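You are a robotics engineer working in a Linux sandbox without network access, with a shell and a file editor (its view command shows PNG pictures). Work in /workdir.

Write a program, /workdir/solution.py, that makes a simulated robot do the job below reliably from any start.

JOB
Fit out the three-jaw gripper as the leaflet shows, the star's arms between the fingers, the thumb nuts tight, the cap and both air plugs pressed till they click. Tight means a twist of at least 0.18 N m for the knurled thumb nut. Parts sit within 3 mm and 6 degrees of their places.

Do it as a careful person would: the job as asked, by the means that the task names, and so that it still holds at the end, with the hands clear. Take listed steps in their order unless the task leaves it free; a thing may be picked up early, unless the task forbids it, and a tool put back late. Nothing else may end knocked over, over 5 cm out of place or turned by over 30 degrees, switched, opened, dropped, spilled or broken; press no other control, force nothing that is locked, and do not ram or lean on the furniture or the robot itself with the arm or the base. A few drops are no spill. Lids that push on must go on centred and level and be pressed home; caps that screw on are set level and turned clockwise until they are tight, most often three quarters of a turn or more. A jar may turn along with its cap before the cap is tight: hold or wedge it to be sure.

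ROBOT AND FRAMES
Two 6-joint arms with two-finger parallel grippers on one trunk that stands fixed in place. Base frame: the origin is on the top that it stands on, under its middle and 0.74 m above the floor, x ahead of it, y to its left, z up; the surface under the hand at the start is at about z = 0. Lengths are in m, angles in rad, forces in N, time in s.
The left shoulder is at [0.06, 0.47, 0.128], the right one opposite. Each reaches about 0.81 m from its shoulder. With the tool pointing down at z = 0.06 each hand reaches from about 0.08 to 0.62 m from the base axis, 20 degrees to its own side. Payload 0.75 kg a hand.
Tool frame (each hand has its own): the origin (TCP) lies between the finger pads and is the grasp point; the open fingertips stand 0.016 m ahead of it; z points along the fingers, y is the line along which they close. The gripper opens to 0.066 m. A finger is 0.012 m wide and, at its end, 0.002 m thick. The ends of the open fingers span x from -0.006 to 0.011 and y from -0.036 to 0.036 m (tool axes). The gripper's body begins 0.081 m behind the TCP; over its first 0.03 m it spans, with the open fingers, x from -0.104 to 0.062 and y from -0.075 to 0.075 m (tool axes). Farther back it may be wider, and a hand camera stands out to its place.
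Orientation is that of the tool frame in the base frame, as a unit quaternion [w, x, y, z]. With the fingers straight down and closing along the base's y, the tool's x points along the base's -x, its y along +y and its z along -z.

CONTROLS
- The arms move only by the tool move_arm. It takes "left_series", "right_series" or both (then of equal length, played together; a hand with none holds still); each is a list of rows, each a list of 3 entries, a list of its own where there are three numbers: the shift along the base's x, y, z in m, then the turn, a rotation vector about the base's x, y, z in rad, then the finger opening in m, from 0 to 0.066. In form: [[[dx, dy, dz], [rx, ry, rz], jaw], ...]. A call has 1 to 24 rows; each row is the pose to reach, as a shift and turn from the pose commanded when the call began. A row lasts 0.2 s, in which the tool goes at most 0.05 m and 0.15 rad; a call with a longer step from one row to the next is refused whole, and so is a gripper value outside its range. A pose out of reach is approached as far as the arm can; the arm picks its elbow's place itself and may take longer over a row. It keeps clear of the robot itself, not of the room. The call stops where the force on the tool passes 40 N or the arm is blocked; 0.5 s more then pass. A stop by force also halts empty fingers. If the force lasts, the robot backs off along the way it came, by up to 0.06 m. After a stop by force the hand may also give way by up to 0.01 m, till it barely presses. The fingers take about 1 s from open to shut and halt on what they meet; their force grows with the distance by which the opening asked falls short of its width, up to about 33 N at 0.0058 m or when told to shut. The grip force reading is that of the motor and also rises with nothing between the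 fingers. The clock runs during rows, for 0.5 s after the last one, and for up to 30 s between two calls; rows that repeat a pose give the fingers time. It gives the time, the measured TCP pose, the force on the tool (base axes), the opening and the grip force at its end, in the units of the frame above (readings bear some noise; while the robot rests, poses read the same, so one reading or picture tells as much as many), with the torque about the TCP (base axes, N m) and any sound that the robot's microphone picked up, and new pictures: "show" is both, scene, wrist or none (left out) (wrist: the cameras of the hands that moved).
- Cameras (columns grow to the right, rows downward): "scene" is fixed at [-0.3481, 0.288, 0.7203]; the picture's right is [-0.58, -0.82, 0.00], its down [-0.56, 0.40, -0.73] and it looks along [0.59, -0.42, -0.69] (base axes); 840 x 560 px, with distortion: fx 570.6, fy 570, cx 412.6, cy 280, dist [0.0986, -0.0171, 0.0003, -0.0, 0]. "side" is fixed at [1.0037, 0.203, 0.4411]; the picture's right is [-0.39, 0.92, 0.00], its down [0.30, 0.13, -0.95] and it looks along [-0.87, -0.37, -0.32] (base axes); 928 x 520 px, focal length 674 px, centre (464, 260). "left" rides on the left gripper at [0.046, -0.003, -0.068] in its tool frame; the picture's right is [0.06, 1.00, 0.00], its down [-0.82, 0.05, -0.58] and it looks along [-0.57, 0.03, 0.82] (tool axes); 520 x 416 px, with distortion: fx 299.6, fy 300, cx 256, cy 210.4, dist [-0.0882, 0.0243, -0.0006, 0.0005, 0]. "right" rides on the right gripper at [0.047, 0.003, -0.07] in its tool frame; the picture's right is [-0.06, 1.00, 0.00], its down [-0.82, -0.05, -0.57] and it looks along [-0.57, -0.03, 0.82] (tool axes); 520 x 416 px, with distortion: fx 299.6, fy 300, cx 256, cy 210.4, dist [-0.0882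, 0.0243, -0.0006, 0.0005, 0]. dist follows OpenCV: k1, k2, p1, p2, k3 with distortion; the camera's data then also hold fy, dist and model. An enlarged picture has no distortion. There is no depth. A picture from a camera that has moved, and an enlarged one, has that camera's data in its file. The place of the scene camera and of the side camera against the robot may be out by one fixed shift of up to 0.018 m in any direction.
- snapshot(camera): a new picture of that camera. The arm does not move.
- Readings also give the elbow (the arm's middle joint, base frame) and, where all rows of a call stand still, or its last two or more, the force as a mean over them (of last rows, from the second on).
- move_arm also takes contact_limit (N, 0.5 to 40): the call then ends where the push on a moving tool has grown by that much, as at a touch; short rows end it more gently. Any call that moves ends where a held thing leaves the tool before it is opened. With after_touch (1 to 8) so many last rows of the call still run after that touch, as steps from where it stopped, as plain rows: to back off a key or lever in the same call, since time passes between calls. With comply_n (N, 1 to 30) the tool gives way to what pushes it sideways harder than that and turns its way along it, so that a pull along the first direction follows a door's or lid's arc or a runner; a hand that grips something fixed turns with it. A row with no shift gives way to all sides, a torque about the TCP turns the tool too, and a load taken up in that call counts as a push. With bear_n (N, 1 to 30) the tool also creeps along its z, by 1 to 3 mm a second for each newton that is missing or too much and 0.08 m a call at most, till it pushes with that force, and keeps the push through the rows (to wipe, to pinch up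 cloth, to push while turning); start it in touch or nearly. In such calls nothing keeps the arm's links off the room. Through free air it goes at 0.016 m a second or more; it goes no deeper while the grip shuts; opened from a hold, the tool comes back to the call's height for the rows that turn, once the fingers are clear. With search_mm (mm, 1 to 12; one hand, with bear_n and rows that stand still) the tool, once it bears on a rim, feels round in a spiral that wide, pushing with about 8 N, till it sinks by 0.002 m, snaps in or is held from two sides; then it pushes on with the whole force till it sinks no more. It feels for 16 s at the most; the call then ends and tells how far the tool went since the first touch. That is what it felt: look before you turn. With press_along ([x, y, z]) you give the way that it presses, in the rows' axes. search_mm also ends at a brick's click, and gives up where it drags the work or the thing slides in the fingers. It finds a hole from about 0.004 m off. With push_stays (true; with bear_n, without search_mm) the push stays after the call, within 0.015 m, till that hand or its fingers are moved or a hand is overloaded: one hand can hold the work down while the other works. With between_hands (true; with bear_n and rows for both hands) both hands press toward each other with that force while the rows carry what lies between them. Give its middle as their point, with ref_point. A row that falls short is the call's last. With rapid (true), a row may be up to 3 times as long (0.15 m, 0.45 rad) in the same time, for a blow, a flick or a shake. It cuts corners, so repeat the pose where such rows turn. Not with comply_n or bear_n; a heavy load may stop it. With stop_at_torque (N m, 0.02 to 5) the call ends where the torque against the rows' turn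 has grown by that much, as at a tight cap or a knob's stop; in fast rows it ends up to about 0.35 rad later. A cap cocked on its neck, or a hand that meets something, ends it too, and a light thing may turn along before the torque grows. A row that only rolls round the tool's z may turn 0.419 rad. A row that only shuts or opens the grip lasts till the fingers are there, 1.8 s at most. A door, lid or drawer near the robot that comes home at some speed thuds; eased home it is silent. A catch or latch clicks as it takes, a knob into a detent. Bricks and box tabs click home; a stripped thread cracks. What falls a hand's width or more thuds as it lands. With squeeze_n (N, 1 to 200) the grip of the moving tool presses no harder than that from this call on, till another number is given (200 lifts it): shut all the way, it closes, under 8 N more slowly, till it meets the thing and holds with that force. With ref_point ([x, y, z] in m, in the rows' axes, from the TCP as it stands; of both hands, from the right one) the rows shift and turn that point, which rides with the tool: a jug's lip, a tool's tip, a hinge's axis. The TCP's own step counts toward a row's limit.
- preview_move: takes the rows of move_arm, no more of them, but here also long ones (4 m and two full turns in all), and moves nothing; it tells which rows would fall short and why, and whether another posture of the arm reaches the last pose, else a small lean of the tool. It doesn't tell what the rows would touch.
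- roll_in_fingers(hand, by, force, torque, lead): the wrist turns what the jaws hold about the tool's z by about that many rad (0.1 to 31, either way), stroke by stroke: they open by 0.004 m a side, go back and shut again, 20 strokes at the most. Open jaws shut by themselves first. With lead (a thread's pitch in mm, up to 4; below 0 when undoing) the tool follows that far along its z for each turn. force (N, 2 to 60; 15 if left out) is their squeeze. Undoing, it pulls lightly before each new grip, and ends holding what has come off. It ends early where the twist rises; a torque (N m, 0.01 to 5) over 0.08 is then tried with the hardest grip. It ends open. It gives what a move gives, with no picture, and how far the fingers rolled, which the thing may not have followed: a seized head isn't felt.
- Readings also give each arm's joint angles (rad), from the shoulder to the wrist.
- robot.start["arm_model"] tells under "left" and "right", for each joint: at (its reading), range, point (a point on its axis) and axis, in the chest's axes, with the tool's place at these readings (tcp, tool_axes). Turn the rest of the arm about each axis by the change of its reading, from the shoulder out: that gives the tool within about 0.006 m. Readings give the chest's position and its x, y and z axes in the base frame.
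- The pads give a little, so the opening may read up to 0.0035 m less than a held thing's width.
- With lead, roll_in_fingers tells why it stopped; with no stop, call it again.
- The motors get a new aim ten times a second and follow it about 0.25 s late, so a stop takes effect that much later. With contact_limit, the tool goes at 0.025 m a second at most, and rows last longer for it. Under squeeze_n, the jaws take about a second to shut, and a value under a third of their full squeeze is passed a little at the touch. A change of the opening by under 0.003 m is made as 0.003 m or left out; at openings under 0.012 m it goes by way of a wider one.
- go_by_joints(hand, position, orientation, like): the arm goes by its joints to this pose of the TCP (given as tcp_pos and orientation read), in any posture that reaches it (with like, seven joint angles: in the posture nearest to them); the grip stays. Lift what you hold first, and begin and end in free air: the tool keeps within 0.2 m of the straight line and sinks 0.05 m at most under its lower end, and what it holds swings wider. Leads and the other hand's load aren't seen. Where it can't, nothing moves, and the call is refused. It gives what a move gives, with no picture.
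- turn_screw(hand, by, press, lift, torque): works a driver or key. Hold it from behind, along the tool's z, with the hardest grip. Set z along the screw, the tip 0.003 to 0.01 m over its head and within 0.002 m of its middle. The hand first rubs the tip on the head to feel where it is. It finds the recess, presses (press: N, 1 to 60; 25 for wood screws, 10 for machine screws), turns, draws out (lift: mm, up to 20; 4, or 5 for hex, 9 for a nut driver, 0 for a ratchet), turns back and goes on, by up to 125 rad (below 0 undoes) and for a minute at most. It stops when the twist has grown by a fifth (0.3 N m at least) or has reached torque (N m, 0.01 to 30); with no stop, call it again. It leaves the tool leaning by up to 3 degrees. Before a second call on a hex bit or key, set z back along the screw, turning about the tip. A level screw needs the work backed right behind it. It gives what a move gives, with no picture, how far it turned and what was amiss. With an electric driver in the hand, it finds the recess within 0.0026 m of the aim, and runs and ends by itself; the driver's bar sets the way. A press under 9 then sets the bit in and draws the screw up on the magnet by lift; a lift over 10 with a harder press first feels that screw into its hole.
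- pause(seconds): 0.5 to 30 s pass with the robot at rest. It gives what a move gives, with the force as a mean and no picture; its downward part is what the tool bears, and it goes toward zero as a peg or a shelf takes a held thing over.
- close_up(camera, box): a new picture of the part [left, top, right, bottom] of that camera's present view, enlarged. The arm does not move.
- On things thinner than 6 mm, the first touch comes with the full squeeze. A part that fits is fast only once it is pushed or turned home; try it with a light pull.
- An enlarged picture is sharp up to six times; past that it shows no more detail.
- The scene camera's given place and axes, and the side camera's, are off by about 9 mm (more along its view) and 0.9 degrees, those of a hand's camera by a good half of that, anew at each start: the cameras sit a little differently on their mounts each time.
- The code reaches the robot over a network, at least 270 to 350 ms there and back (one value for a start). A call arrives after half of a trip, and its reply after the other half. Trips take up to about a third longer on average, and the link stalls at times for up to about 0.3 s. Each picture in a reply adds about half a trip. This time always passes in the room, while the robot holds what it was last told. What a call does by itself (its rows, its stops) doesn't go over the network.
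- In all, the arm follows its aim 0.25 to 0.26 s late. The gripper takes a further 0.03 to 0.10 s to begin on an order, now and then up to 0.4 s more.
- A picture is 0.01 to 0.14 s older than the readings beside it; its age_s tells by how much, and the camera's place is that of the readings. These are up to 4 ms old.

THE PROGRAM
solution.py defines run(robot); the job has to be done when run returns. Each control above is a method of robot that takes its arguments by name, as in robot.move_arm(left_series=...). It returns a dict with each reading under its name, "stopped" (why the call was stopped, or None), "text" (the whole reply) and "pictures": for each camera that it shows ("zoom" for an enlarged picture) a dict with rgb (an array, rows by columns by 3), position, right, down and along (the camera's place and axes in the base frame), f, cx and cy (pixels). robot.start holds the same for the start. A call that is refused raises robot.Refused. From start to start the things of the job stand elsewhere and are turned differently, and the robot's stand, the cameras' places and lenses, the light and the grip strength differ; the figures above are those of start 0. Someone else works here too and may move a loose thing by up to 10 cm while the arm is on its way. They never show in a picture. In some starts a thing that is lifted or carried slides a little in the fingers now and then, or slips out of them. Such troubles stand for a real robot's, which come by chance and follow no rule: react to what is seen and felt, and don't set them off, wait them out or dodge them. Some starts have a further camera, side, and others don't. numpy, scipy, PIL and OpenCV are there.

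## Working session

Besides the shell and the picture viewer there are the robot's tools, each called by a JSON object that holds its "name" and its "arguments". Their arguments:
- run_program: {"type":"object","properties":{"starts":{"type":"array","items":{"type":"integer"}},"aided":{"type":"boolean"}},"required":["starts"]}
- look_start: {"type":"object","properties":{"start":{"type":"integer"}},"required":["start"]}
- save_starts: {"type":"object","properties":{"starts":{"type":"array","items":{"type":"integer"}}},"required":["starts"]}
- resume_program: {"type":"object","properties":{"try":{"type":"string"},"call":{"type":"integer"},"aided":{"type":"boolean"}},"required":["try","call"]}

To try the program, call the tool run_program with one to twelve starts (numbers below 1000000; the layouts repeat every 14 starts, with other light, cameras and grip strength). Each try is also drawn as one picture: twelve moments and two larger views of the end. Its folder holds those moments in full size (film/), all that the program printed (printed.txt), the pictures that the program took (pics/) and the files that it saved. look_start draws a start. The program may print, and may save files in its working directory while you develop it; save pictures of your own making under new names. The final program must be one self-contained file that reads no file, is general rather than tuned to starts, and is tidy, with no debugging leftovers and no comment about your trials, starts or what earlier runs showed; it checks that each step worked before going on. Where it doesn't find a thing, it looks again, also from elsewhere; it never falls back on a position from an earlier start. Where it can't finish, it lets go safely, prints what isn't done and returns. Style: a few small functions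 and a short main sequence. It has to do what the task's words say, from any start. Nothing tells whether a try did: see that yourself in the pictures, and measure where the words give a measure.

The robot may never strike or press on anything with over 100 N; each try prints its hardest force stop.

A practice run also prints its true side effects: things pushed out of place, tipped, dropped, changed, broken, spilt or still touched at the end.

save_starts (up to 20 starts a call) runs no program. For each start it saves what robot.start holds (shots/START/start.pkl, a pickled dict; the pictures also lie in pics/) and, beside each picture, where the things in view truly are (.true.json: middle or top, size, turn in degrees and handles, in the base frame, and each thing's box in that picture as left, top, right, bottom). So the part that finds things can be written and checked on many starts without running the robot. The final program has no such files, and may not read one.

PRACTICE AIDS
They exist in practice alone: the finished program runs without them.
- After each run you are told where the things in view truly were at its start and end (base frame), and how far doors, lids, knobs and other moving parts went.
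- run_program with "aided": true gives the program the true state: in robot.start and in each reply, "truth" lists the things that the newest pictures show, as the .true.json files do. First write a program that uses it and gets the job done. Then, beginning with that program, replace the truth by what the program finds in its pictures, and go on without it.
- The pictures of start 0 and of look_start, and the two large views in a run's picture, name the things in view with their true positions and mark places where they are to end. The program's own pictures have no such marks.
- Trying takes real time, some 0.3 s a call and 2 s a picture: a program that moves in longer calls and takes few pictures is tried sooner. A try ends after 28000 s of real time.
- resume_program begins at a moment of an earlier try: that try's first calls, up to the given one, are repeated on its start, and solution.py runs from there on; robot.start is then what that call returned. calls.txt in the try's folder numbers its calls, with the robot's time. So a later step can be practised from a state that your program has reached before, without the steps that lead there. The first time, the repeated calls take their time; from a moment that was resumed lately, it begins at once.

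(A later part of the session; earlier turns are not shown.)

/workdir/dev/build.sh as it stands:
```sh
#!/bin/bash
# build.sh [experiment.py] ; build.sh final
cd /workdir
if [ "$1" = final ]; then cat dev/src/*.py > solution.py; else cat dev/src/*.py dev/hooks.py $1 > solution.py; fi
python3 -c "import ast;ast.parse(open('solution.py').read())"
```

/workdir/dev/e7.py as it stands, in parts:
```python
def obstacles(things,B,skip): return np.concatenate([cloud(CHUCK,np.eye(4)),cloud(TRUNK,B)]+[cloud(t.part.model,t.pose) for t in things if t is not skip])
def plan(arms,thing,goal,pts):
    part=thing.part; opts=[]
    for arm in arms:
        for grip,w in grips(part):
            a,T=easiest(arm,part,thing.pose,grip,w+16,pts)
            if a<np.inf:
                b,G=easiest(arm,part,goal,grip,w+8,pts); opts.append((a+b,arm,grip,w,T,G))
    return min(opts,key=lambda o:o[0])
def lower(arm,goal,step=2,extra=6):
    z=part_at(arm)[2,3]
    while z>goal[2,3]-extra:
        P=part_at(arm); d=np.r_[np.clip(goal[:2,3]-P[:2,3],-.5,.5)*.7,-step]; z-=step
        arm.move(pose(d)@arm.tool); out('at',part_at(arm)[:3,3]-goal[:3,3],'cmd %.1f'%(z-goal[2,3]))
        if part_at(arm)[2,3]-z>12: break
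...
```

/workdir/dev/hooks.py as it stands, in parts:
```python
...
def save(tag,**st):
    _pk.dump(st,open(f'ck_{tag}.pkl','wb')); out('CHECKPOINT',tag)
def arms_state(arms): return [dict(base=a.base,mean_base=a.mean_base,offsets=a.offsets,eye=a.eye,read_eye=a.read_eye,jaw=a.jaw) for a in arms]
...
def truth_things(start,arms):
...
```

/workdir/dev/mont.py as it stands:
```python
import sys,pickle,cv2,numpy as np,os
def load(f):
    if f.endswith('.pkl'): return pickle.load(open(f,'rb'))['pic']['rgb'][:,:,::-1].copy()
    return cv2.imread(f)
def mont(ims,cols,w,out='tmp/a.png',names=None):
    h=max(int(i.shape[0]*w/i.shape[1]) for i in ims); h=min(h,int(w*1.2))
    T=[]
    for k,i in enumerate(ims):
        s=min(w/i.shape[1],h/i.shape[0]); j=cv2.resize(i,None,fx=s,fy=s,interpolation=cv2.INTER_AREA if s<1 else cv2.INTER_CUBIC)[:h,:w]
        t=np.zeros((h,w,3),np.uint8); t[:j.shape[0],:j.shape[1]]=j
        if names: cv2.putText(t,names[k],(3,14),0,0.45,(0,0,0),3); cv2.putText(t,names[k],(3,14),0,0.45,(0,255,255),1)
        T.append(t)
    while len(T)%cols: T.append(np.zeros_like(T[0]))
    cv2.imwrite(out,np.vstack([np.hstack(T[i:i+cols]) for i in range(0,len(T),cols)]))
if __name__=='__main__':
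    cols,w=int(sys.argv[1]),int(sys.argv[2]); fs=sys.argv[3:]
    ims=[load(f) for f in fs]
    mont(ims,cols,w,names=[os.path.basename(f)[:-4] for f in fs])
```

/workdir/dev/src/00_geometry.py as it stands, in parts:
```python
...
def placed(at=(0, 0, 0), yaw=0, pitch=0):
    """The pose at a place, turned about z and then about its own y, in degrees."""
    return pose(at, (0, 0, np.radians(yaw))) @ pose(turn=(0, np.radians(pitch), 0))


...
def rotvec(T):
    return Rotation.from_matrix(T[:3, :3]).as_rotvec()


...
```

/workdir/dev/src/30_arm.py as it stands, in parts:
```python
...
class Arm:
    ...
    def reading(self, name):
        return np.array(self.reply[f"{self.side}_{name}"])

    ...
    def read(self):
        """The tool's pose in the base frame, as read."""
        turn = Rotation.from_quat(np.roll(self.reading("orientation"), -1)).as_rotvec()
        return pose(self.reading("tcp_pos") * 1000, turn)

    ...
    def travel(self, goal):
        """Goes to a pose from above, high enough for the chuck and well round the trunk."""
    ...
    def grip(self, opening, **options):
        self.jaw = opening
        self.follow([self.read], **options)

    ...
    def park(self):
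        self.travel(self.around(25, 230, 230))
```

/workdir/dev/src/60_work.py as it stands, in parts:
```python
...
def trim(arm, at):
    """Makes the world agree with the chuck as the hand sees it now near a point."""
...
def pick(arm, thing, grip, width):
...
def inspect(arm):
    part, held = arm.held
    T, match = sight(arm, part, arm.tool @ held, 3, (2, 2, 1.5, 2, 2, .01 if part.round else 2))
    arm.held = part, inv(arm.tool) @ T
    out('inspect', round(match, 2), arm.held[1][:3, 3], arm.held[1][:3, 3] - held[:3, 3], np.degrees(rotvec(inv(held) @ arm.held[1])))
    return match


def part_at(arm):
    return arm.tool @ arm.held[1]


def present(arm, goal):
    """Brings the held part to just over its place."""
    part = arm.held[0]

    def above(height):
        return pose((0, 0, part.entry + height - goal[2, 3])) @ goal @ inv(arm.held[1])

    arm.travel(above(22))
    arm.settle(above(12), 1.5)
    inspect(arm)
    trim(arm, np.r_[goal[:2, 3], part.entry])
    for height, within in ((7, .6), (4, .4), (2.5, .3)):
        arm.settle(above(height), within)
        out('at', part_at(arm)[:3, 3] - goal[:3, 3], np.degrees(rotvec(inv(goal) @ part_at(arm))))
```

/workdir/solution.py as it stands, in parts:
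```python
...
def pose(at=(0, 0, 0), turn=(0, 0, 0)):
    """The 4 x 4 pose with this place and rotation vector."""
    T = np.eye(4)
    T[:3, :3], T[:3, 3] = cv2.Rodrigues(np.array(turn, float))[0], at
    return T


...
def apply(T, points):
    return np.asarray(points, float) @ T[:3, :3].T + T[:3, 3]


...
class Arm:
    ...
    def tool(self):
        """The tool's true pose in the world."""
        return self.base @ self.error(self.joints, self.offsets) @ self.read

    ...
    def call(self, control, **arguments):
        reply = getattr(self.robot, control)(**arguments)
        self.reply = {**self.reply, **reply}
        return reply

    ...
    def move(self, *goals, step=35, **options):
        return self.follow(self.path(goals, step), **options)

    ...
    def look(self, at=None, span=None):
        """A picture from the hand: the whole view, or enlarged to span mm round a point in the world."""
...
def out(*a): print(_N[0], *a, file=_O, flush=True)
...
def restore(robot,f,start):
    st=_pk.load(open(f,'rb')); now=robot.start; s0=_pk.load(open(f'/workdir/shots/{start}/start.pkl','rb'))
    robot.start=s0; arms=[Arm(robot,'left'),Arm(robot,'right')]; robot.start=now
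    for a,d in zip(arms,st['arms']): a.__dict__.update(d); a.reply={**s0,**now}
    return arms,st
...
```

{"name": "resume_program", "arguments": {"try": "009_start5", "call": 44}}

```text
start 5: the program ran to its end; ended at 337 s after 143 calls; force stops 0; side effects: none; picture: runs/010_start5/film.png
truly, at the start (base frame, m): green spring middle [0.016, 0.219, 0.009], turned 91.0 degrees; pusher star middle [0.1, -0.196, 0.006], turned 135.0 degrees; gripper finger middle [0.208, -0.084, 0.015], turned 159.0 degrees; gripper finger middle [0.288, -0.175, 0.015], turned 152.0 degrees; gripper finger middle [0.257, -0.293, 0.015], turned -74.0 degrees; red cap middle [0.353, 0.181, 0.019], turned -147.0 degrees; knurled thumb nut middle [0.335, 0.104, 0.027], turned -147.0 degrees; knurled thumb nut middle [0.306, 0.15, 0.027], turned -147.0 degrees; knurled thumb nut middle [0.276, 0.196, 0.027], turned -147.0 degrees; blue air plug middle [0.132, 0.28, 0.027], turned 145.0 degrees; blue air plug middle [0.161, 0.32, 0.027], turned 145.0 degrees; parts board middle [0.329, 0.165, 0.01], turned 123.0 degrees; plug holder middle [0.146, 0.3, 0.013], turned 55.0 degrees
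truly, at the end (base frame, m): green spring middle [0.186, 0.039, 0.092], turned 98.0 degrees; pusher star middle [0.102, -0.206, 0.006], turned 135.0 degrees; gripper finger middle [0.208, -0.084, 0.015], turned 159.0 degrees; gripper finger middle [0.288, -0.175, 0.015], turned 152.0 degrees; gripper finger middle [0.257, -0.293, 0.015], turned -74.0 degrees; red cap middle [0.185, 0.04, 0.121], turned 107.0 degrees; knurled thumb nut middle [0.333, 0.109, 0.027], turned -145.0 degrees; knurled thumb nut middle [0.302, 0.154, 0.027], turned -145.0 degrees; knurled thumb nut middle [0.271, 0.199, 0.027], turned -145.0 degrees; blue air plug middle [0.132, 0.28, 0.027], turned 145.0 degrees; blue air plug middle [0.161, 0.32, 0.027], turned 145.0 degrees; plug holder middle [0.146, 0.3, 0.013], turned 55.0 degrees; parts board middle [0.325, 0.17, 0.01], turned 125.0 degrees
```

```bash
cd /workdir; cat runs/010_start5/out.txt | cut -c1-170; python3 dev/mont.py 6 330 runs/010_start5/p0*.pkl
```

```text
0 PLAN spring left 3.0643959040103437 2.7009005546569824
1    . l move  t121 [-174.8  184.4  183.6] tilt [0.1 0.7] F [ 2.1  5.5 -2.9] gap 35.1 g0  
2    . l move  t123 [-176.3  178.9   73.6] tilt [-0.2 -0.5] F [ 0.3 -0.7  4.3] gap 35.1 g0  
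3 sight spring 0.66 [-172.75  173.06    0.89] [ 3.9  -7.1   0.89] [ 0.16 -0.57  0.  ]
4    . l move  t126 [-173.5  173.2   42.8] tilt [ 0.1 -0.2] F [-0.9 -0.9  5.3] gap 35.1 g0  
5    . l move  t128 [-172.2  172.4   26.3] tilt [-0.1  0.1] F [-0.5 -0.9  5.6] gap 35.1 g0  
6    . l move  t129 [-172.2  173.8   20.3] tilt [-0.1  0.1] F [ 1.1 -2.1  4.8] gap 35.1 g0  
7    . l move  t131 [-172.1  174.6   19.2] tilt [0.1 0.4] F [ 1.6 -0.7  3.5] gap 35.1 g0  
8    . l move  t132 [-173.   173.4   18.9] tilt [ 0.1 -0. ] F [1.1 1.  3.6] gap 35.1 g0  
9    . l move  t133 [-173.8  173.    18.6] tilt [ 0.1 -0.2] F [1.6 0.4 5.6] gap 17.8 g32  
10    . l move  t135 [-172.4  178.7   43.3] tilt [0.4 1.6] F [ 1.6  0.3 -6.5] gap 17.8 g33  
11 inspect 0.66 [-0.9   0.06 19.21] [-1.26 -0.93  1.54] [-0.2  -2.41  0.  ]
12    . l move  t141 [-60.7  55.6 190.5] tilt [0.2 0.7] F [-2.3  9.4 -4.5] gap 17.8 g32  
13    . l move  t144 [ -3.4  -6.4 175.9] tilt [0.4 0.6] F [ 0.8 -2.9  4.9] gap 17.8 g33  
14    . l move  t146 [ -0.2  -0.1 152.8] tilt [0.5 2.2] F [ 1.  -2.2  4.4] gap 17.8 g32  
15 inspect 0.59 [-1.01 -0.01 19.28] [-0.11 -0.07  0.07] [-0.16 -0.21 -0.  ]
16 trim 0.75 [-1.71 -2.31  1.79] [ 0.   -0.05  0.1 ]
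17    . l move  t148 [  2.    2.5 147. ] tilt [0.3 2.7] F [0.2 2.7 1.9] gap 17.8 g34  
18    . l move  t149 [ -0.7   1.2 143.5] tilt [0.2 3.1] F [-1.9  8.2 -1.3] gap 17.8 g33  
19    . l move  t150 [ -0.2   0.8 143.6] tilt [0.3 2.9] F [-2.3  6.2 -1.7] gap 17.8 g33  
19 at [-0.12  0.74 41.9 ] [-0.15  0.47  0.15]
20    . l move  t152 [  0.1  -1.9 143.6] tilt [0.5 2.3] F [0.4 0.9 0.9] gap 17.8 g33  
21    . l move  t153 [  0.3  -1.8 142.5] tilt [0.7 2.3] F [ 3.2 -8.6  3.4] gap 17.8 g33  
22    . l move  t154 [  0.4  -1.1 141.8] tilt [0.7 2.5] F [ 2.6 -8.7  1.7] gap 17.8 g33  
23    . l move  t155 [ -0.2   0.6 141.7] tilt [0.5 2.9] F [ 1.5 -3.9 -0.5] gap 17.8 g33  
24    . l move  t156 [ -0.5   0.8 141.8] tilt [0.4 2.9] F [ 1.1 -2.4 -3. ] gap 17.8 g33  
25    . l move  t157 [ -0.8   0.  141.7] tilt [0.1 2.5] F [  1.7 -10.5   1.7] gap 17.8 g32  
26    . l move  t158 [ -0.3  -0.2 141.7] tilt [0.3 2.5] F [  4.  -13.5   1.9] gap 17.8 g33  
26 at [-0.24 -0.34 40.04] [-0.23  0.06 -0.26]
27    . l move  t159 [  1.4   0.3 141.8] tilt [0.8 2.6] F [ 2.9 -8.5  0. ] gap 17.8 g33  
28    . l move  t160 [  0.4   0.4 142. ] tilt [0.5 2.6] F [  3.4 -11.6   0.9] gap 17.8 g33  
29    . l move  t162 [ -0.8   0.1 141.8] tilt [0.2 2.5] F [ 2.2 -6.7  0.2] gap 17.8 g33  
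30    . l move  t163 [ -0.6   0.  141.8] tilt [0.3 2.4] F [  3.2 -11.2   1.4] gap 17.8 g33  
31    . l move  t164 [  0.5   0.4 142.1] tilt [0.8 2.5] F [ 2.2 -6.4 -0.9] gap 17.8 g33  
32    . l move  t165 [ -0.6   0.2 142.3] tilt [0.6 2.4] F [ 2.9 -8.4  1.8] gap 17.8 g33  
33    . l move  t166 [ -0.8   0.2 142.4] tilt [0.6 2.4] F [ 0.2 -1.8 -2.1] gap 17.8 g34  
34    . l move  t167 [ -0.7   0.2 142.7] tilt [0.6 2.4] F [ 0.8 -1.8 -1.7] gap 17.8 g33  
34 at [-0.54  0.02 41.04] [ 0.1  -0.1  -0.02]
36    . l move  t169 [ -0.6   0.  143.2] tilt [0.7 2.3] F [ 0.9 -4.8  1.2] gap 17.8 g33  
36 at [-0.42 -0.22 41.46] cmd 38.0
37    . l move  t170 [ -0.2  -0.4 140.5] tilt [0.7 2. ] F [  3.1 -11.2   2.7] gap 17.8 g33  
37 at [ 0.01 -0.76 38.77] cmd 35.0
38    . l move  t171 [ -0.1  -0.9 139. ] tilt [0.8 1.9] F [ 1.7 -9.1  2.8] gap 17.8 g33  
38 at [ 0.14 -1.3  37.28] cmd 32.0
39    . l move  t172 [ -0.2   0.3 135.4] tilt [0.7 2. ] F [  3.2 -10.2   2.6] gap 17.8 g33  
39 at [ 0.02  0.   33.67] cmd 29.0
40    . l move  t173 [  0.    0.4 133.9] tilt [0.8 1.9] F [ 2.8 -9.   3.1] gap 17.8 g33  
40 at [ 0.26  0.06 32.17] cmd 26.0
41    . l move  t174 [ -0.1   0.7 130.9] tilt [0.8 1.7] F [ 2.8 -9.   3.1] gap 17.8 g34  
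41 at [ 0.16  0.26 29.18] cmd 23.0
42    . l move  t175 [ -0.1   0.3 129.7] tilt [0.8 1.6] F [ 1.7 -7.8  3.4] gap 17.8 g32  
42 at [ 0.17 -0.2  27.99] cmd 20.0
43    . l move  t176 [  0.    0.6 127.1] tilt [0.8 1.6] F [ 2.4 -8.8  4. ] gap 17.8 g33  
43 at [ 0.28  0.16 25.38] cmd 17.0
44    . l move  t178 [ -0.1   0.8 124.6] tilt [0.9 1.5] F [ 1.9 -7.5  3.6] gap 17.8 g33  
44 at [ 0.21  0.31 22.89] cmd 14.0
45    . l move  t179 [  0.1   0.4 123.5] tilt [0.9 1.3] F [ 1.7 -5.7  3.4] gap 17.8 g33  
45 at [ 0.41 -0.16 21.8 ] cmd 11.0
46    . l move  t180 [ -0.3   0.9 120.8] tilt [0.9 1.3] F [ 1.7 -6.   3.6] gap 17.8 g33  
46 at [ 0.02  0.31 19.09] cmd 8.0
47    . l move  t181 [ -0.2   0.7 118.3] tilt [0.9 1.1] F [ 2.3 -3.9  2.9] gap 17.8 g33  
47 at [ 0.15  0.1  16.6 ] cmd 5.0
48    . l move  t182 [ -0.5   0.6 116.7] tilt [1. 1.] F [ 0.8 -4.7  3.3] gap 17.8 g33  
48 at [-0.11 -0.04 15.01] cmd 2.0
50    . l move  t184 [ -0.6   0.7 116.4] tilt [1. 1.] F [-1.4  4.4 -1.9] gap 27.8 g0  
51    . l move  t186 [ -0.7   1.8 146. ] tilt [0.3 2.8] F [-0.8  4.  -6.3] gap 27.8 g0  
53    . l move  t192 [ 57.2 237.4 226.5] tilt [1.2 0.2] F [ 5.  -6.5  3.8] gap 27.8 g0  
54    . l move  t194 [ 80.  333.1 239.3] tilt [1.5 0.1] F [ 6.2 -3.9  2.9] gap 27.8 g0  
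54 CHECKPOINT spring
54 PLAN star right 3.3537997768529877 0.4185333251953125
55    . r move  t200 [ -93.2 -258.2  108.3] tilt [-0.1 -0.1] F [0.2 0.1 2.9] gap 65.9 g0  
57    . r move  t205 [ -84.  -266.4   67.5] tilt [0.  0.3] F [0.8 0.3 3.2] gap 28.1 g0  
58 sight star 0.67 [ -89.43 -242.26    0.25] [0.42 0.24 1.88] [ 0.05 -0.06 -0.26]
59    . r move  t208 [ -83.2 -264.4   38.6] tilt [ 0.1 -0. ] F [-0.9  0.8  4. ] gap 28.1 g0  
60    . r move  t210 [ -83.2 -265.4   22.9] tilt [-0.1  0. ] F [-0.9  0.   4.1] gap 28.1 g0  
61    . r move  t211 [ -82.8 -265.4   18.9] tilt [-0.1  0. ] F [1.3 0.8 4.4] gap 28.1 g0  
62    . r move  t212 [ -83.1 -265.6   18. ] tilt [-0.2 -0.2] F [0.3 0.2 9.6] gap 13.0 g33  
63    . r move  t215 [ -83.8 -270.6   44.4] tilt [-0.3 -1.9] F [-0.9 -0.5 -0.4] gap 0.0 g26 stopped in row 6 (right hand): the held thing left the tool; the commanded pos
64 inspect 0.21 [-20.74   0.42  18.88] [3.45 0.19 1.15] [-0.78  1.25 -0.13]
65    . r move  t221 [ -44.6 -136.2  183.3] tilt [ 0.  -1.6] F [-1.6 -8.4 -2.4] gap 0.0 g26  
66    . r move  t225 [-10.1 -15.7 160.1] tilt [ 0.  -1.9] F [0.8 4.5 3.2] gap 0.0 g26  
67    . r move  t226 [ -9.9 -17.4 148.8] tilt [-0.2 -2.2] F [1.6 8.1 3. ] gap 0.0 g26  
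68 inspect 0.06 [-15.69   4.12  18.92] [5.05 3.7  0.04] [ 0.2  -0.38  0.21]
69 trim 0.67 [ 1.05 -0.79  1.06] [-0.28  0.01  0.14]
70    . r move  t229 [ -5.4 -15.4 146.8] tilt [-0.3 -1.1] F [1.7 3.2 0.8] gap 0.0 g26  
71    . r move  t230 [ -4.5 -15.6 146.8] tilt [-0.2 -1.1] F [1.  4.5 2.4] gap 0.0 g26  
71 at [-0.17 -0.38 27.15] [ 0.08 -0.03 -0.21]
72    . r move  t231 [ -3.8 -15.6 146.6] tilt [-0.3 -1. ] F [1.3 4.9 2.2] gap 0.0 g26  
73    . r move  t232 [ -3.8 -15.6 146.6] tilt [-0.3 -1. ] F [ 0.  -1.7 -1.3] gap 0.0 g25  
74    . r move  t234 [ -3.6 -15.2 146.7] tilt [-0.2 -1. ] F [-0.3  0.3  1.3] gap 0.0 g26  
75    . r move  t235 [ -3.6 -14.8 147. ] tilt [-0.2 -0.8] F [1.8 4.7 1.1] gap 0.0 g26  
76    . r move  t236 [ -3.5 -15.  145.3] tilt [-0.2 -0.8] F [2.5 7.7 3.2] gap 0.0 g26  
77    . r move  t237 [ -4.  -15.7 143.1] tilt [-0.3 -1.1] F [3.4 8.3 3.7] gap 0.0 g25  
78    . r move  t238 [ -4.5 -15.7 143.1] tilt [-0.3 -1.1] F [-0.2 -1.1 -2. ] gap 0.0 g26  
79    . r move  t239 [ -4.8 -15.5 143.3] tilt [-0.3 -1. ] F [ 0.2 -1.2 -1.8] gap 0.0 g26  
79 at [-0.53 -0.22 23.66] [-0.08 -0.07  0.08]
80    . r move  t240 [ -4.8 -15.5 143.5] tilt [-0.3 -1. ] F [-1.1 -3.2 -2.1] gap 0.0 g26  
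81    . r move  t241 [ -4.8 -15.4 143.7] tilt [-0.2 -1. ] F [-0.7 -4.1 -2.8] gap 0.0 g26  
82    . r move  t242 [ -4.8 -15.1 144.2] tilt [-0.2 -0.8] F [-2.7 -7.9 -4.4] gap 0.0 g26  
83    . r move  t243 [ -4.8 -15.1 144.6] tilt [-0.2 -1. ] F [-2.  -8.2 -3.6] gap 0.0 g26  
84    . r move  t244 [ -3.9 -15.4 144.7] tilt [ 0.  -0.9] F [-1.8 -7.8 -3.1] gap 0.0 g26  
85    . r move  t246 [ -4.3 -15.7 145.8] tilt [-0.1 -1. ] F [-2.7 -8.4 -3.7] gap 0.0 g26  
86    . r move  t247 [ -4.4 -15.2 146.5] tilt [-0.2 -1. ] F [-2.3 -9.3 -3.6] gap 0.0 g26  
87    . r move  t248 [ -4.  -15.1 146.6] tilt [-0.2 -1. ] F [-1.  -2.5 -0.5] gap 0.0 g26  
87 at [ 0.34  0.18 27.  ] [-0.02  0.03 -0.05]
89    . r move  t250 [ -3.6 -14.3 144.5] tilt [-0.2 -0.7] F [1.3 5.2 3.2] gap 0.0 g26  
89 at [ 0.65  1.07 24.98] cmd 24.0
90    . r move  t251 [ -3.9 -15.1 139.7] tilt [-0.2 -0.8] F [1.5 5.3 2.1] gap 0.0 g26  
90 at [ 0.45  0.25 20.15] cmd 21.0
91    . r move  t252 [ -4.  -15.8 135.6] tilt [-0.3 -1. ] F [2.  6.3 2.5] gap 0.0 g26  
91 at [ 0.3  -0.5  15.98] cmd 18.0
92    . r move  t253 [ -4.1 -15.1 134.5] tilt [-0.2 -0.8] F [1.3 5.2 2.1] gap 0.0 g25  
92 at [ 0.27  0.26 14.94] cmd 15.0
93    . r move  t254 [ -4.  -15.5 130.8] tilt [-0.2 -1. ] F [1.7 6.4 3.1] gap 0.0 g26  
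93 at [ 0.35 -0.18 11.2 ] cmd 12.0
94    . r move  t255 [ -4.1 -15.7 127.1] tilt [-0.2 -1. ] F [1.9 5.5 2.7] gap 0.0 g26  
94 at [ 0.24 -0.36  7.5 ] cmd 9.0
95    . r move  t256 [ -4.1 -14.8 126.8] tilt [-0.1 -0.6] F [1.6 3.8 3.1] gap 0.0 g26  
95 at [0.27 0.64 7.29] cmd 6.0
96    . r move  t257 [ -4.2 -15.2 123. ] tilt [-0.2 -0.7] F [2.4 5.6 2.8] gap 0.0 g26  
96 at [0.14 0.23 3.46] cmd 3.0
97    . r move  t258 [ -4.3 -15.9 119.3] tilt [-0.2 -0.8] F [2.4 4.6 3.6] gap 0.0 g25  
97 at [-0.01 -0.58 -0.27] cmd -0.0
98    . r move  t260 [ -4.1 -15.4 118.3] tilt [-0.1 -0.6] F [0.8 4.3 3. ] gap 0.0 g26  
98 at [ 0.19 -0.02 -1.21] cmd -3.0
100    . r move  t262 [ -5.1 -15.7 116.1] tilt [-0.2 -0.8] F [1.9 4.6 2.1] gap 20.0 g0  
101    . r move  t264 [ -4.9 -15.6 155.6] tilt [-0.2 -1.1] F [-2.6 -6.5 -3.5] gap 20.0 g0  
103    . r move  t269 [  44.3 -239.   214.9] tilt [-0.5 -0.2] F [4.6 7.3 2.4] gap 20.0 g0  
104    . r move  t273 [  80.3 -404.4  237.2] tilt [0.  0.9] F [6.5 3.6 1.7] gap 20.0 g0  
104 CHECKPOINT star
104 PLAN cap left 6.300371993203266 2.654526948928833
105    . l move  t280 [157.7 149.5 181.7] tilt [-0.2  0.7] F [-6.8  8.1 -4.7] gap 33.8 g0  
106    . l move  t282 [159.7 146.6  84.4] tilt [0.3 0.2] F [ 1.2 -0.3  3.2] gap 33.8 g0  
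107 sight cap 0.76 [168.03 140.68  11.01] [ 7.38 -4.24 -1.94] [ 0.31 -0.01 -0.  ]
108    . l move  t286 [165.6 140.3  50.6] tilt [0.  0.3] F [-0.8 -0.3  4.1] gap 33.8 g0  
109    . l move  t287 [166.9 142.2  48.8] tilt [-0.3  0.2] F [-3.4  4.2  0.7] gap 33.8 g0  
110    . l move  t288 [167.4 141.9  47.7] tilt [-0.3  0. ] F [-4.6  3.9  0.9] gap 33.8 g0  
111    . l move  t289 [171.6 138.   38.5] tilt [ 0.4 -0.5] F [ 2.  -2.2  3.9] gap 33.8 g0  
112    . l move  t291 [168.1 141.2  30.2] tilt [ 0.1 -0.4] F [ 2.2 -1.5  4.2] gap 33.8 g0  
113    . l move  t292 [167.7 141.2  29.5] tilt [ 0.1 -0.3] F [0.4 0.7 5.8] gap 17.0 g33  
114    . l move  t295 [163.  145.9  45.2] tilt [-1.8  1.7] F [-1.1  2.2 -7. ] gap 17.0 g33  
115 inspect 0.76 [-0.01  0.14 19.98] [0.31 0.56 1.45] [-0.34  0.16  0.  ]
116    . l move  t300 [ 16.7   7.3 197.9] tilt [-1.3 -1.7] F [-5.4 12.4 -5.2] gap 17.0 g33  
117    . l move  t302 [  6.1  -5.1 185.1] tilt [-1.3 -2.5] F [ 1.6 -2.   5.2] gap 17.0 g33  
118    . l move  t304 [ -0.5   0.1 153.5] tilt [-0.3 -0.2] F [ 0.9 -2.9  5.2] gap 17.0 g32  
119 inspect 0.71 [ 0.01  0.13 20.09] [ 0.02 -0.01  0.11] [-0.01  0.07  0.  ]
120 trim 0.7 [-0.56 -2.3   0.79] [-0.    0.09 -0.04]
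121    . l move  t307 [ -1.3   2.  147.4] tilt [-0.2  0.5] F [-0.7  4.1  0.2] gap 17.0 g33  
122    . l move  t308 [  0.9  -1.6 147.1] tilt [ 0.5 -0.6] F [ 1.6 -3.6  4. ] gap 17.0 g33  
123    . l move  t309 [  0.1  -0.6 145.6] tilt [ 0.3 -0.3] F [ 0.4 -3.2  1.7] gap 17.0 g33  
124    . l move  t310 [ -0.3  -0.1 145.4] tilt [ 0.3 -0.3] F [-0.2 -2.1  1.7] gap 17.0 g32  
124 at [-0.11 -0.17 12.26] [ 0.14 -0.03 -0.17]
124 at [-0.11 -0.17 12.26] [ 0.14 -0.03 -0.17]
124 at [-0.11 -0.17 12.26] [ 0.14 -0.03 -0.17]
126    . l move  t312 [ -0.6   0.3 144.3] tilt [ 0.1 -0.1] F [ 2.7 -6.3  3.4] gap 17.0 g33  
126 at [-0.48  0.26 11.25] cmd 10.3
127    . l move  t313 [ -0.8   0.4 143.4] tilt [ 0.1 -0.1] F [ 1.9 -5.7  4.6] gap 17.0 g33  
127 at [-0.67  0.35 10.35] cmd 8.3
128    . l move  t314 [ -0.5  -0.2 143.1] tilt [ 0.1 -0.3] F [ 1.9 -4.5  4.5] gap 17.0 g33  
128 at [-0.37 -0.31  9.96] cmd 6.3
129    . l move  t315 [ -0.3   0.2 141. ] tilt [ 0.1 -0.3] F [ 0.2 -5.2  3.5] gap 17.0 g33  
129 at [-0.15  0.17  7.96] cmd 4.3
130    . l move  t316 [ -0.3  -0.2 139.2] tilt [ 0.2 -0.4] F [ 2.  -4.4  4.1] gap 17.0 g33  
130 at [-0.11 -0.28  6.16] cmd 2.3
131    . l move  t317 [ -0.5   0.2 137. ] tilt [ 0.2 -0.4] F [ 2.  -4.6  4.2] gap 17.0 g32  
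131 at [-0.3   0.1   3.95] cmd 0.3
132    . l move  t318 [ -0.5  -0.  136.5] tilt [ 0.2 -0.5] F [ 0.7 -4.   5.2] gap 17.0 g33  
132 at [-0.27 -0.16  3.46] cmd -1.7
133    . l move  t320 [ -0.5   0.2 134.4] tilt [ 0.2 -0.4] F [ 0.6 -3.7  3.5] gap 17.0 g33  
133 at [-0.3   0.04  1.35] cmd -3.7
134    . l move  t321 [ -0.4  -0.  133.9] tilt [ 0.3 -0.7] F [-0.6 -3.   4.9] gap 17.0 g33  
134 at [-0.16 -0.25  0.76] cmd -5.7
135    . l move  t322 [ -0.4  -0.2 132.5] tilt [ 0.3 -0.7] F [ 0.4 -7.2 12.9] gap 17.0 g33  heard: snap
135 at [-0.14 -0.36 -0.64] cmd -7.7
136    . l move  t323 [ -0.4  -0.3 132.4] tilt [ 0.3 -0.7] F [ 0.6 -6.8 16. ] gap 17.0 g33  
136 at [-0.15 -0.47 -0.72] cmd -9.7
137    . l move  t324 [ -0.4  -0.3 132.4] tilt [ 0.4 -1.1] F [ 1.6 -6.1 16.5] gap 17.0 g33  
137 at [-0.09 -0.6  -0.7 ] cmd -11.7
139    . l move  t327 [ -0.3  -0.3 132.5] tilt [ 0.3 -1. ] F [-0.8  1.9 -0.7] gap 25.9 g0  
140    . l move  t329 [ -0.5   2.6 158.9] tilt [-0.1  0.7] F [-3.   6.2 -5. ] gap 25.9 g0  
142    . l move  t335 [ 66.  275.8 227.9] tilt [ 0.8 -0.3] F [ 5.5 -5.1  2.7] gap 25.9 g0  
143    . l move  t337 [ 79.1 333.3 235.3] tilt [ 0.9 -0.4] F [ 5.9 -3.7  3.5] gap 25.9 g0  
143 CHECKPOINT cap
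```

View /workdir/tmp/a.png

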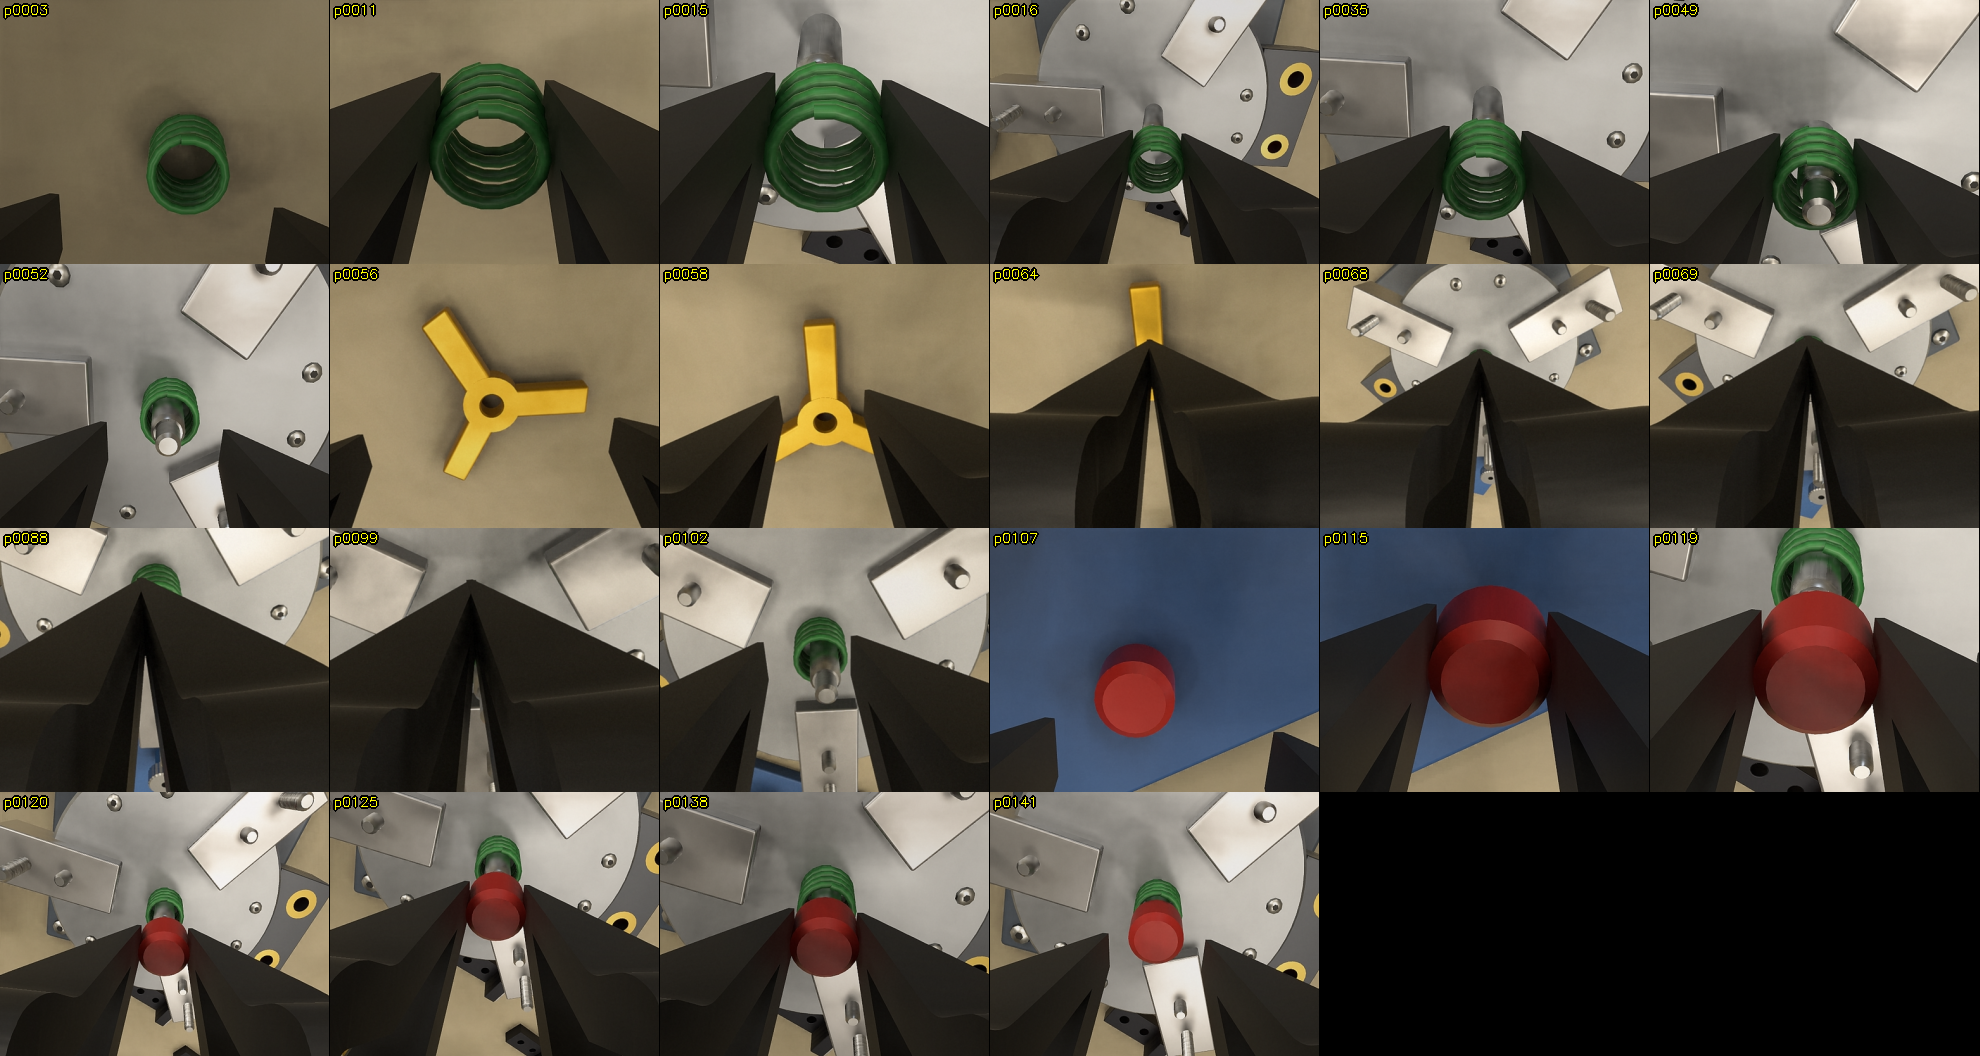

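```bash
cd /workdir && ls -l --time-style=full-iso runs/010_start5/{solution.py,p0003.pkl,p0052.pkl,p0141.pkl,film.png} | cut -c40-; cat > dev/e8.py <<'EOF'
def run(robot):
    S=5
    arms,st=restore(robot,f'/workdir/runs/010_start{S}/ck_spring.pkl',S)
    arm=arms[1]; arm.jaw=0; out(arm.tool[:3,3],arm.gap)
    for k in range(7):
        arm.move(pose((0,0,7))@arm.tool,step=4); arm.look(apply(arm.tool,(0,0,16)),120)
    arm.call('pause',seconds=5); arm.look(apply(arm.tool,(0,0,16)),120)
EOF
dev/build.sh dev/e8.py; sed -n '104,108p' runs/010_start5/calls.txt
```

```text
1-01 00:00:00.000000000 +0000 runs/010_start5/film.png
2-25 08:27:08.393459103 +0000 runs/010_start5/p0003.pkl
2-25 08:28:24.904599023 +0000 runs/010_start5/p0052.pkl
2-25 08:30:48.089233139 +0000 runs/010_start5/p0141.pkl
2-25 08:25:02.289264400 +0000 runs/010_start5/solution.py
104 209.9 s move_arm
105 211.2 s move_arm
106 212.5 s move_arm
107 215.4 s move_arm
108 215.7 s close_up
```

{"name": "resume_program", "arguments": {"try": "010_start5", "call": 106}}

```text
start 5: the program ran to its end; ended at 232 s after 16 calls; force stops 0; side effects: grip star is still touched; picture: runs/011_start5/film.png
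truly, at the start (base frame, m): green spring middle [0.016, 0.219, 0.009], turned 91.0 degrees; pusher star middle [0.1, -0.196, 0.006], turned 135.0 degrees; gripper finger middle [0.208, -0.084, 0.015], turned 159.0 degrees; gripper finger middle [0.288, -0.175, 0.015], turned 152.0 degrees; gripper finger middle [0.257, -0.293, 0.015], turned -74.0 degrees; red cap middle [0.353, 0.181, 0.019], turned -147.0 degrees; knurled thumb nut middle [0.335, 0.104, 0.027], turned -147.0 degrees; knurled thumb nut middle [0.306, 0.15, 0.027], turned -147.0 degrees; knurled thumb nut middle [0.276, 0.196, 0.027], turned -147.0 degrees; blue air plug middle [0.132, 0.28, 0.027], turned 145.0 degrees; blue air plug middle [0.161, 0.32, 0.027], turned 145.0 degrees; parts board middle [0.329, 0.165, 0.01], turned 123.0 degrees; plug holder middle [0.146, 0.3, 0.013], turned 55.0 degrees
truly, at the end (base frame, m): green spring middle [0.186, 0.039, 0.092], turned 98.0 degrees; pusher star middle [0.1, -0.201, 0.047], turned 135.0 degrees; gripper finger middle [0.208, -0.084, 0.015], turned 159.0 degrees; gripper finger middle [0.288, -0.175, 0.015], turned 152.0 degrees; gripper finger middle [0.257, -0.293, 0.015], turned -74.0 degrees; red cap middle [0.353, 0.181, 0.019], turned -147.0 degrees; knurled thumb nut middle [0.335, 0.104, 0.027], turned -147.0 degrees; knurled thumb nut middle [0.306, 0.15, 0.027], turned -147.0 degrees; knurled thumb nut middle [0.276, 0.196, 0.027], turned -147.0 degrees; blue air plug middle [0.132, 0.28, 0.027], turned 145.0 degrees; blue air plug middle [0.161, 0.32, 0.027], turned 145.0 degrees; plug holder middle [0.146, 0.3, 0.013], turned 55.0 degrees; leaflet middle [-0.159, -0.078, 0.133], turned 89.0 degrees; parts board middle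 [0.329, 0.165, 0.01], turned 123.0 degrees
```

```bash
cd /workdir; cat runs/011_start5/out.txt | cut -c1-170; python3 dev/mont.py 4 400 runs/011_start5/p0*.pkl; grep -h "left the tool" runs/010_start5/out.txt | cut -c100-
```

```text
0 [ -83.37 -265.69   18.  ] 13.0
1    . r move  t214 [ -84.  -268.3   18.7] tilt [-0.4 -0.9] F [ 0.7  0.8 -3.9] gap 13.0 g33  
3    . r move  t216 [ -84.4 -271.7   23.5] tilt [-0.4 -2. ] F [ 1.   0.6 -7.4] gap 13.0 g33  
5    . r move  t218 [ -84.4 -270.9   30. ] tilt [-0.4 -2. ] F [ 1.  -0.1 -6.5] gap 13.0 g33  
7    . r move  t220 [ -84.  -271.5   36.7] tilt [-0.3 -2. ] F [ 0.1  0.3 -7.4] gap 13.0 g33  
9    . r move  t221 [ -84.3 -270.9   44.3] tilt [-0.4 -1.8] F [-0.5  0.6 -7.3] gap 13.0 g33  
11    . r move  t223 [ -84.7 -270.7   51.1] tilt [-0.5 -1.8] F [-0.4  1.2 -6.9] gap 13.0 g33  
13    . r move  t225 [ -84.6 -271.    57.4] tilt [-0.4 -1.7] F [ 0.6  1.6 -6.3] gap 13.0 g34  
15    . r paus {'seconds': 5} t232 [ -84.1 -269.6   59.3] tilt [-0.4 -1.6] F [-0.1  1.8 -5.6] gap 13.0 g33  
 in row 6 (right hand): the held thing left the tool; the commanded pose is now the measured one stopped in row 6 (right hand): the held thing left the tool; the commanded pose is now the measured one
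```

View /workdir/tmp/a.png

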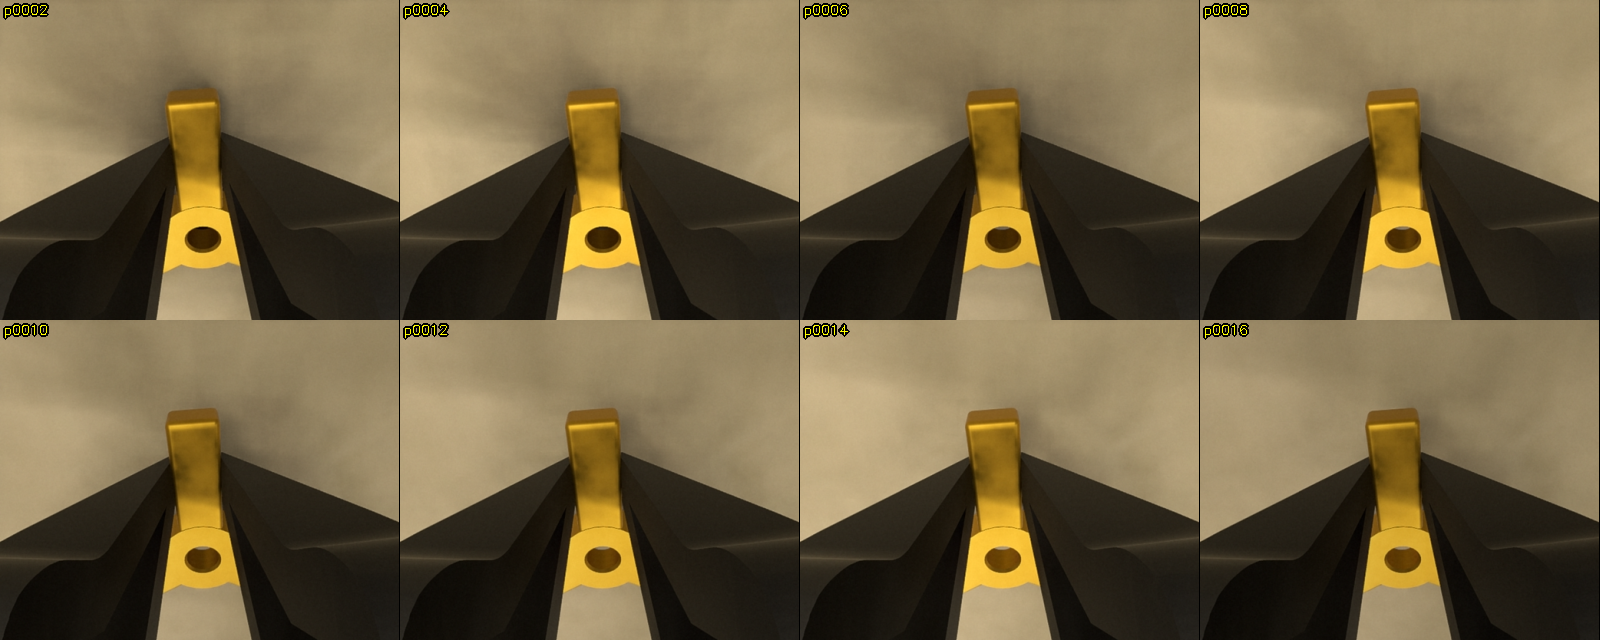

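```bash
cd /workdir
python3 - <<'EOF'
p='/workdir/dev/src/60_work.py'; s=open(p).read()
s=s[:s.index('def present')]+'''def present(arm, goal):
    """Brings the held part to just over its place."""
    part = arm.held[0]

    def above(height):
        return pose((0, 0, part.entry + height - goal[2, 3])) @ goal @ inv(arm.held[1])

    arm.travel(above(35))
    arm.move(above(22))
    inspect(arm)
    trim(arm, np.r_[goal[:2, 3], part.entry])


def steer(arm, goal, sink, gain=.5):
    """One step down that also brings the held part toward the upright line through its goal."""
    T = part_at(arm)
    shift, turn = gain * (goal[:3, 3] - T[:3, 3]), gain * rotvec(goal @ inv(T))
    arm.move(pose(T[:3, 3] + (*shift[:2], -sink), turn) @ pose(-T[:3, 3]) @ arm.tool)
    out('at', part_at(arm)[:3, 3] - goal[:3, 3], np.degrees(rotvec(inv(goal) @ part_at(arm))).round(1), 'tq', arm.reading('wrist_torque'))


def lower(arm, goal, push):
    entry, free = arm.held[0].entry, []
    for _ in range(60):
        T = part_at(arm)
        gap, off = T[2, 3] - entry, norm(T[:2, 3] - goal[:2, 3])
        if gap > 3:
            free.append(arm.reading("contact_force")[2])
        elif arm.reading("contact_force")[2] > np.median(free[-4:]) + push:
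            break
        steer(arm, goal, 3 if gap > 8 else .5 if 0 < gap < 4 and off > .6 else 2, .8 if gap > 8 else .5)


'''
open(p,'w').write(s)
s=open('/workdir/dev/e7.py').read()
s=s[:s.index('def lower')]+'''
def run(robot):
    S=5
    arms,st=restore(robot,f'/workdir/runs/010_start{S}/ck_cap.pkl',S)
    things,B=truth_things(S,arms); things=[t for t in things if t.part.name not in('spring','cap')]
    for name,goal,push in (('finger',placed(yaw=180)@pose((69,0,90)),7),('plug',pose((76,20,58.8)),22),('nut',pose((-69,0,102)),5)):
        thing=next(t for t in things if t.part.name==name)
        c,arm,grip,w,thing.pose,goal=plan(arms,thing,goal,obstacles(things,B,thing))
        out('PLAN',name,arm.side,c)
        pick(arm,thing,grip,w)
        if arm.gap<5: out('LOST'); return
        inspect(arm); present(arm,goal)
        lower(arm,goal,push); arm.look(goal[:3,3],90)
        if name=='nut':
            save('nut',arms=arms_state(arms))
            for k in range(3):
                r=arm.call('roll_in_fingers',hand=arm.side,by=12,torque=.25,lead=1.); out(r['text']); arm.look(goal[:3,3],90)
        arm.grip(w+8); arm.held=None; thing.pose=goal; arm.move(pose((0,0,55))@arm.tool,step=8); arm.look(goal[:3,3],110); arm.park()
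'''
open('/workdir/dev/e7.py','w').write(s)
EOF
dev/build.sh dev/e7.py
```

```text
(no output)
```

{"name": "resume_program", "arguments": {"try": "010_start5", "call": 187}}

```text
start 5: the program ran to its end; ended at 797 s after 172 calls; force stops 3, the hardest at 40 N; side effects: none; picture: runs/012_start5/film.png
truly, at the start (base frame, m): green spring middle [0.016, 0.219, 0.009], turned 91.0 degrees; pusher star middle [0.1, -0.196, 0.006], turned 135.0 degrees; gripper finger middle [0.208, -0.084, 0.015], turned 159.0 degrees; gripper finger middle [0.288, -0.175, 0.015], turned 152.0 degrees; gripper finger middle [0.257, -0.293, 0.015], turned -74.0 degrees; red cap middle [0.353, 0.181, 0.019], turned -147.0 degrees; knurled thumb nut middle [0.335, 0.104, 0.027], turned -147.0 degrees; knurled thumb nut middle [0.306, 0.15, 0.027], turned -147.0 degrees; knurled thumb nut middle [0.276, 0.196, 0.027], turned -147.0 degrees; blue air plug middle [0.132, 0.28, 0.027], turned 145.0 degrees; blue air plug middle [0.161, 0.32, 0.027], turned 145.0 degrees; parts board middle [0.329, 0.165, 0.01], turned 123.0 degrees; plug holder middle [0.146, 0.3, 0.013], turned 55.0 degrees
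truly, at the end (base frame, m): green spring middle [0.183, 0.041, 0.092], turned 95.0 degrees; pusher star middle [0.227, 0.059, 0.095], turned 83.0 degrees; gripper finger middle [0.13, 0.04, 0.106], turned 177.0 degrees; gripper finger middle [0.288, -0.175, 0.015], turned 152.0 degrees; gripper finger middle [0.257, -0.293, 0.015], turned -74.0 degrees; red cap middle [0.185, 0.04, 0.121], turned 133.0 degrees; knurled thumb nut middle [0.33, 0.113, 0.027], turned -146.0 degrees; knurled thumb nut middle [0.299, 0.159, 0.027], turned -146.0 degrees; knurled thumb nut middle [0.116, 0.04, 0.121], turned -46.0 degrees; blue air plug middle [0.306, 0.064, 0.008], turned -135.0 degrees; blue air plug middle [0.161, 0.323, 0.027], turned 142.0 degrees; plug holder middle [0.145, 0.304, 0.013], turned 52.0 degrees; parts board middle [0.322, 0.174, 0.01], turned 124.0 degrees
```

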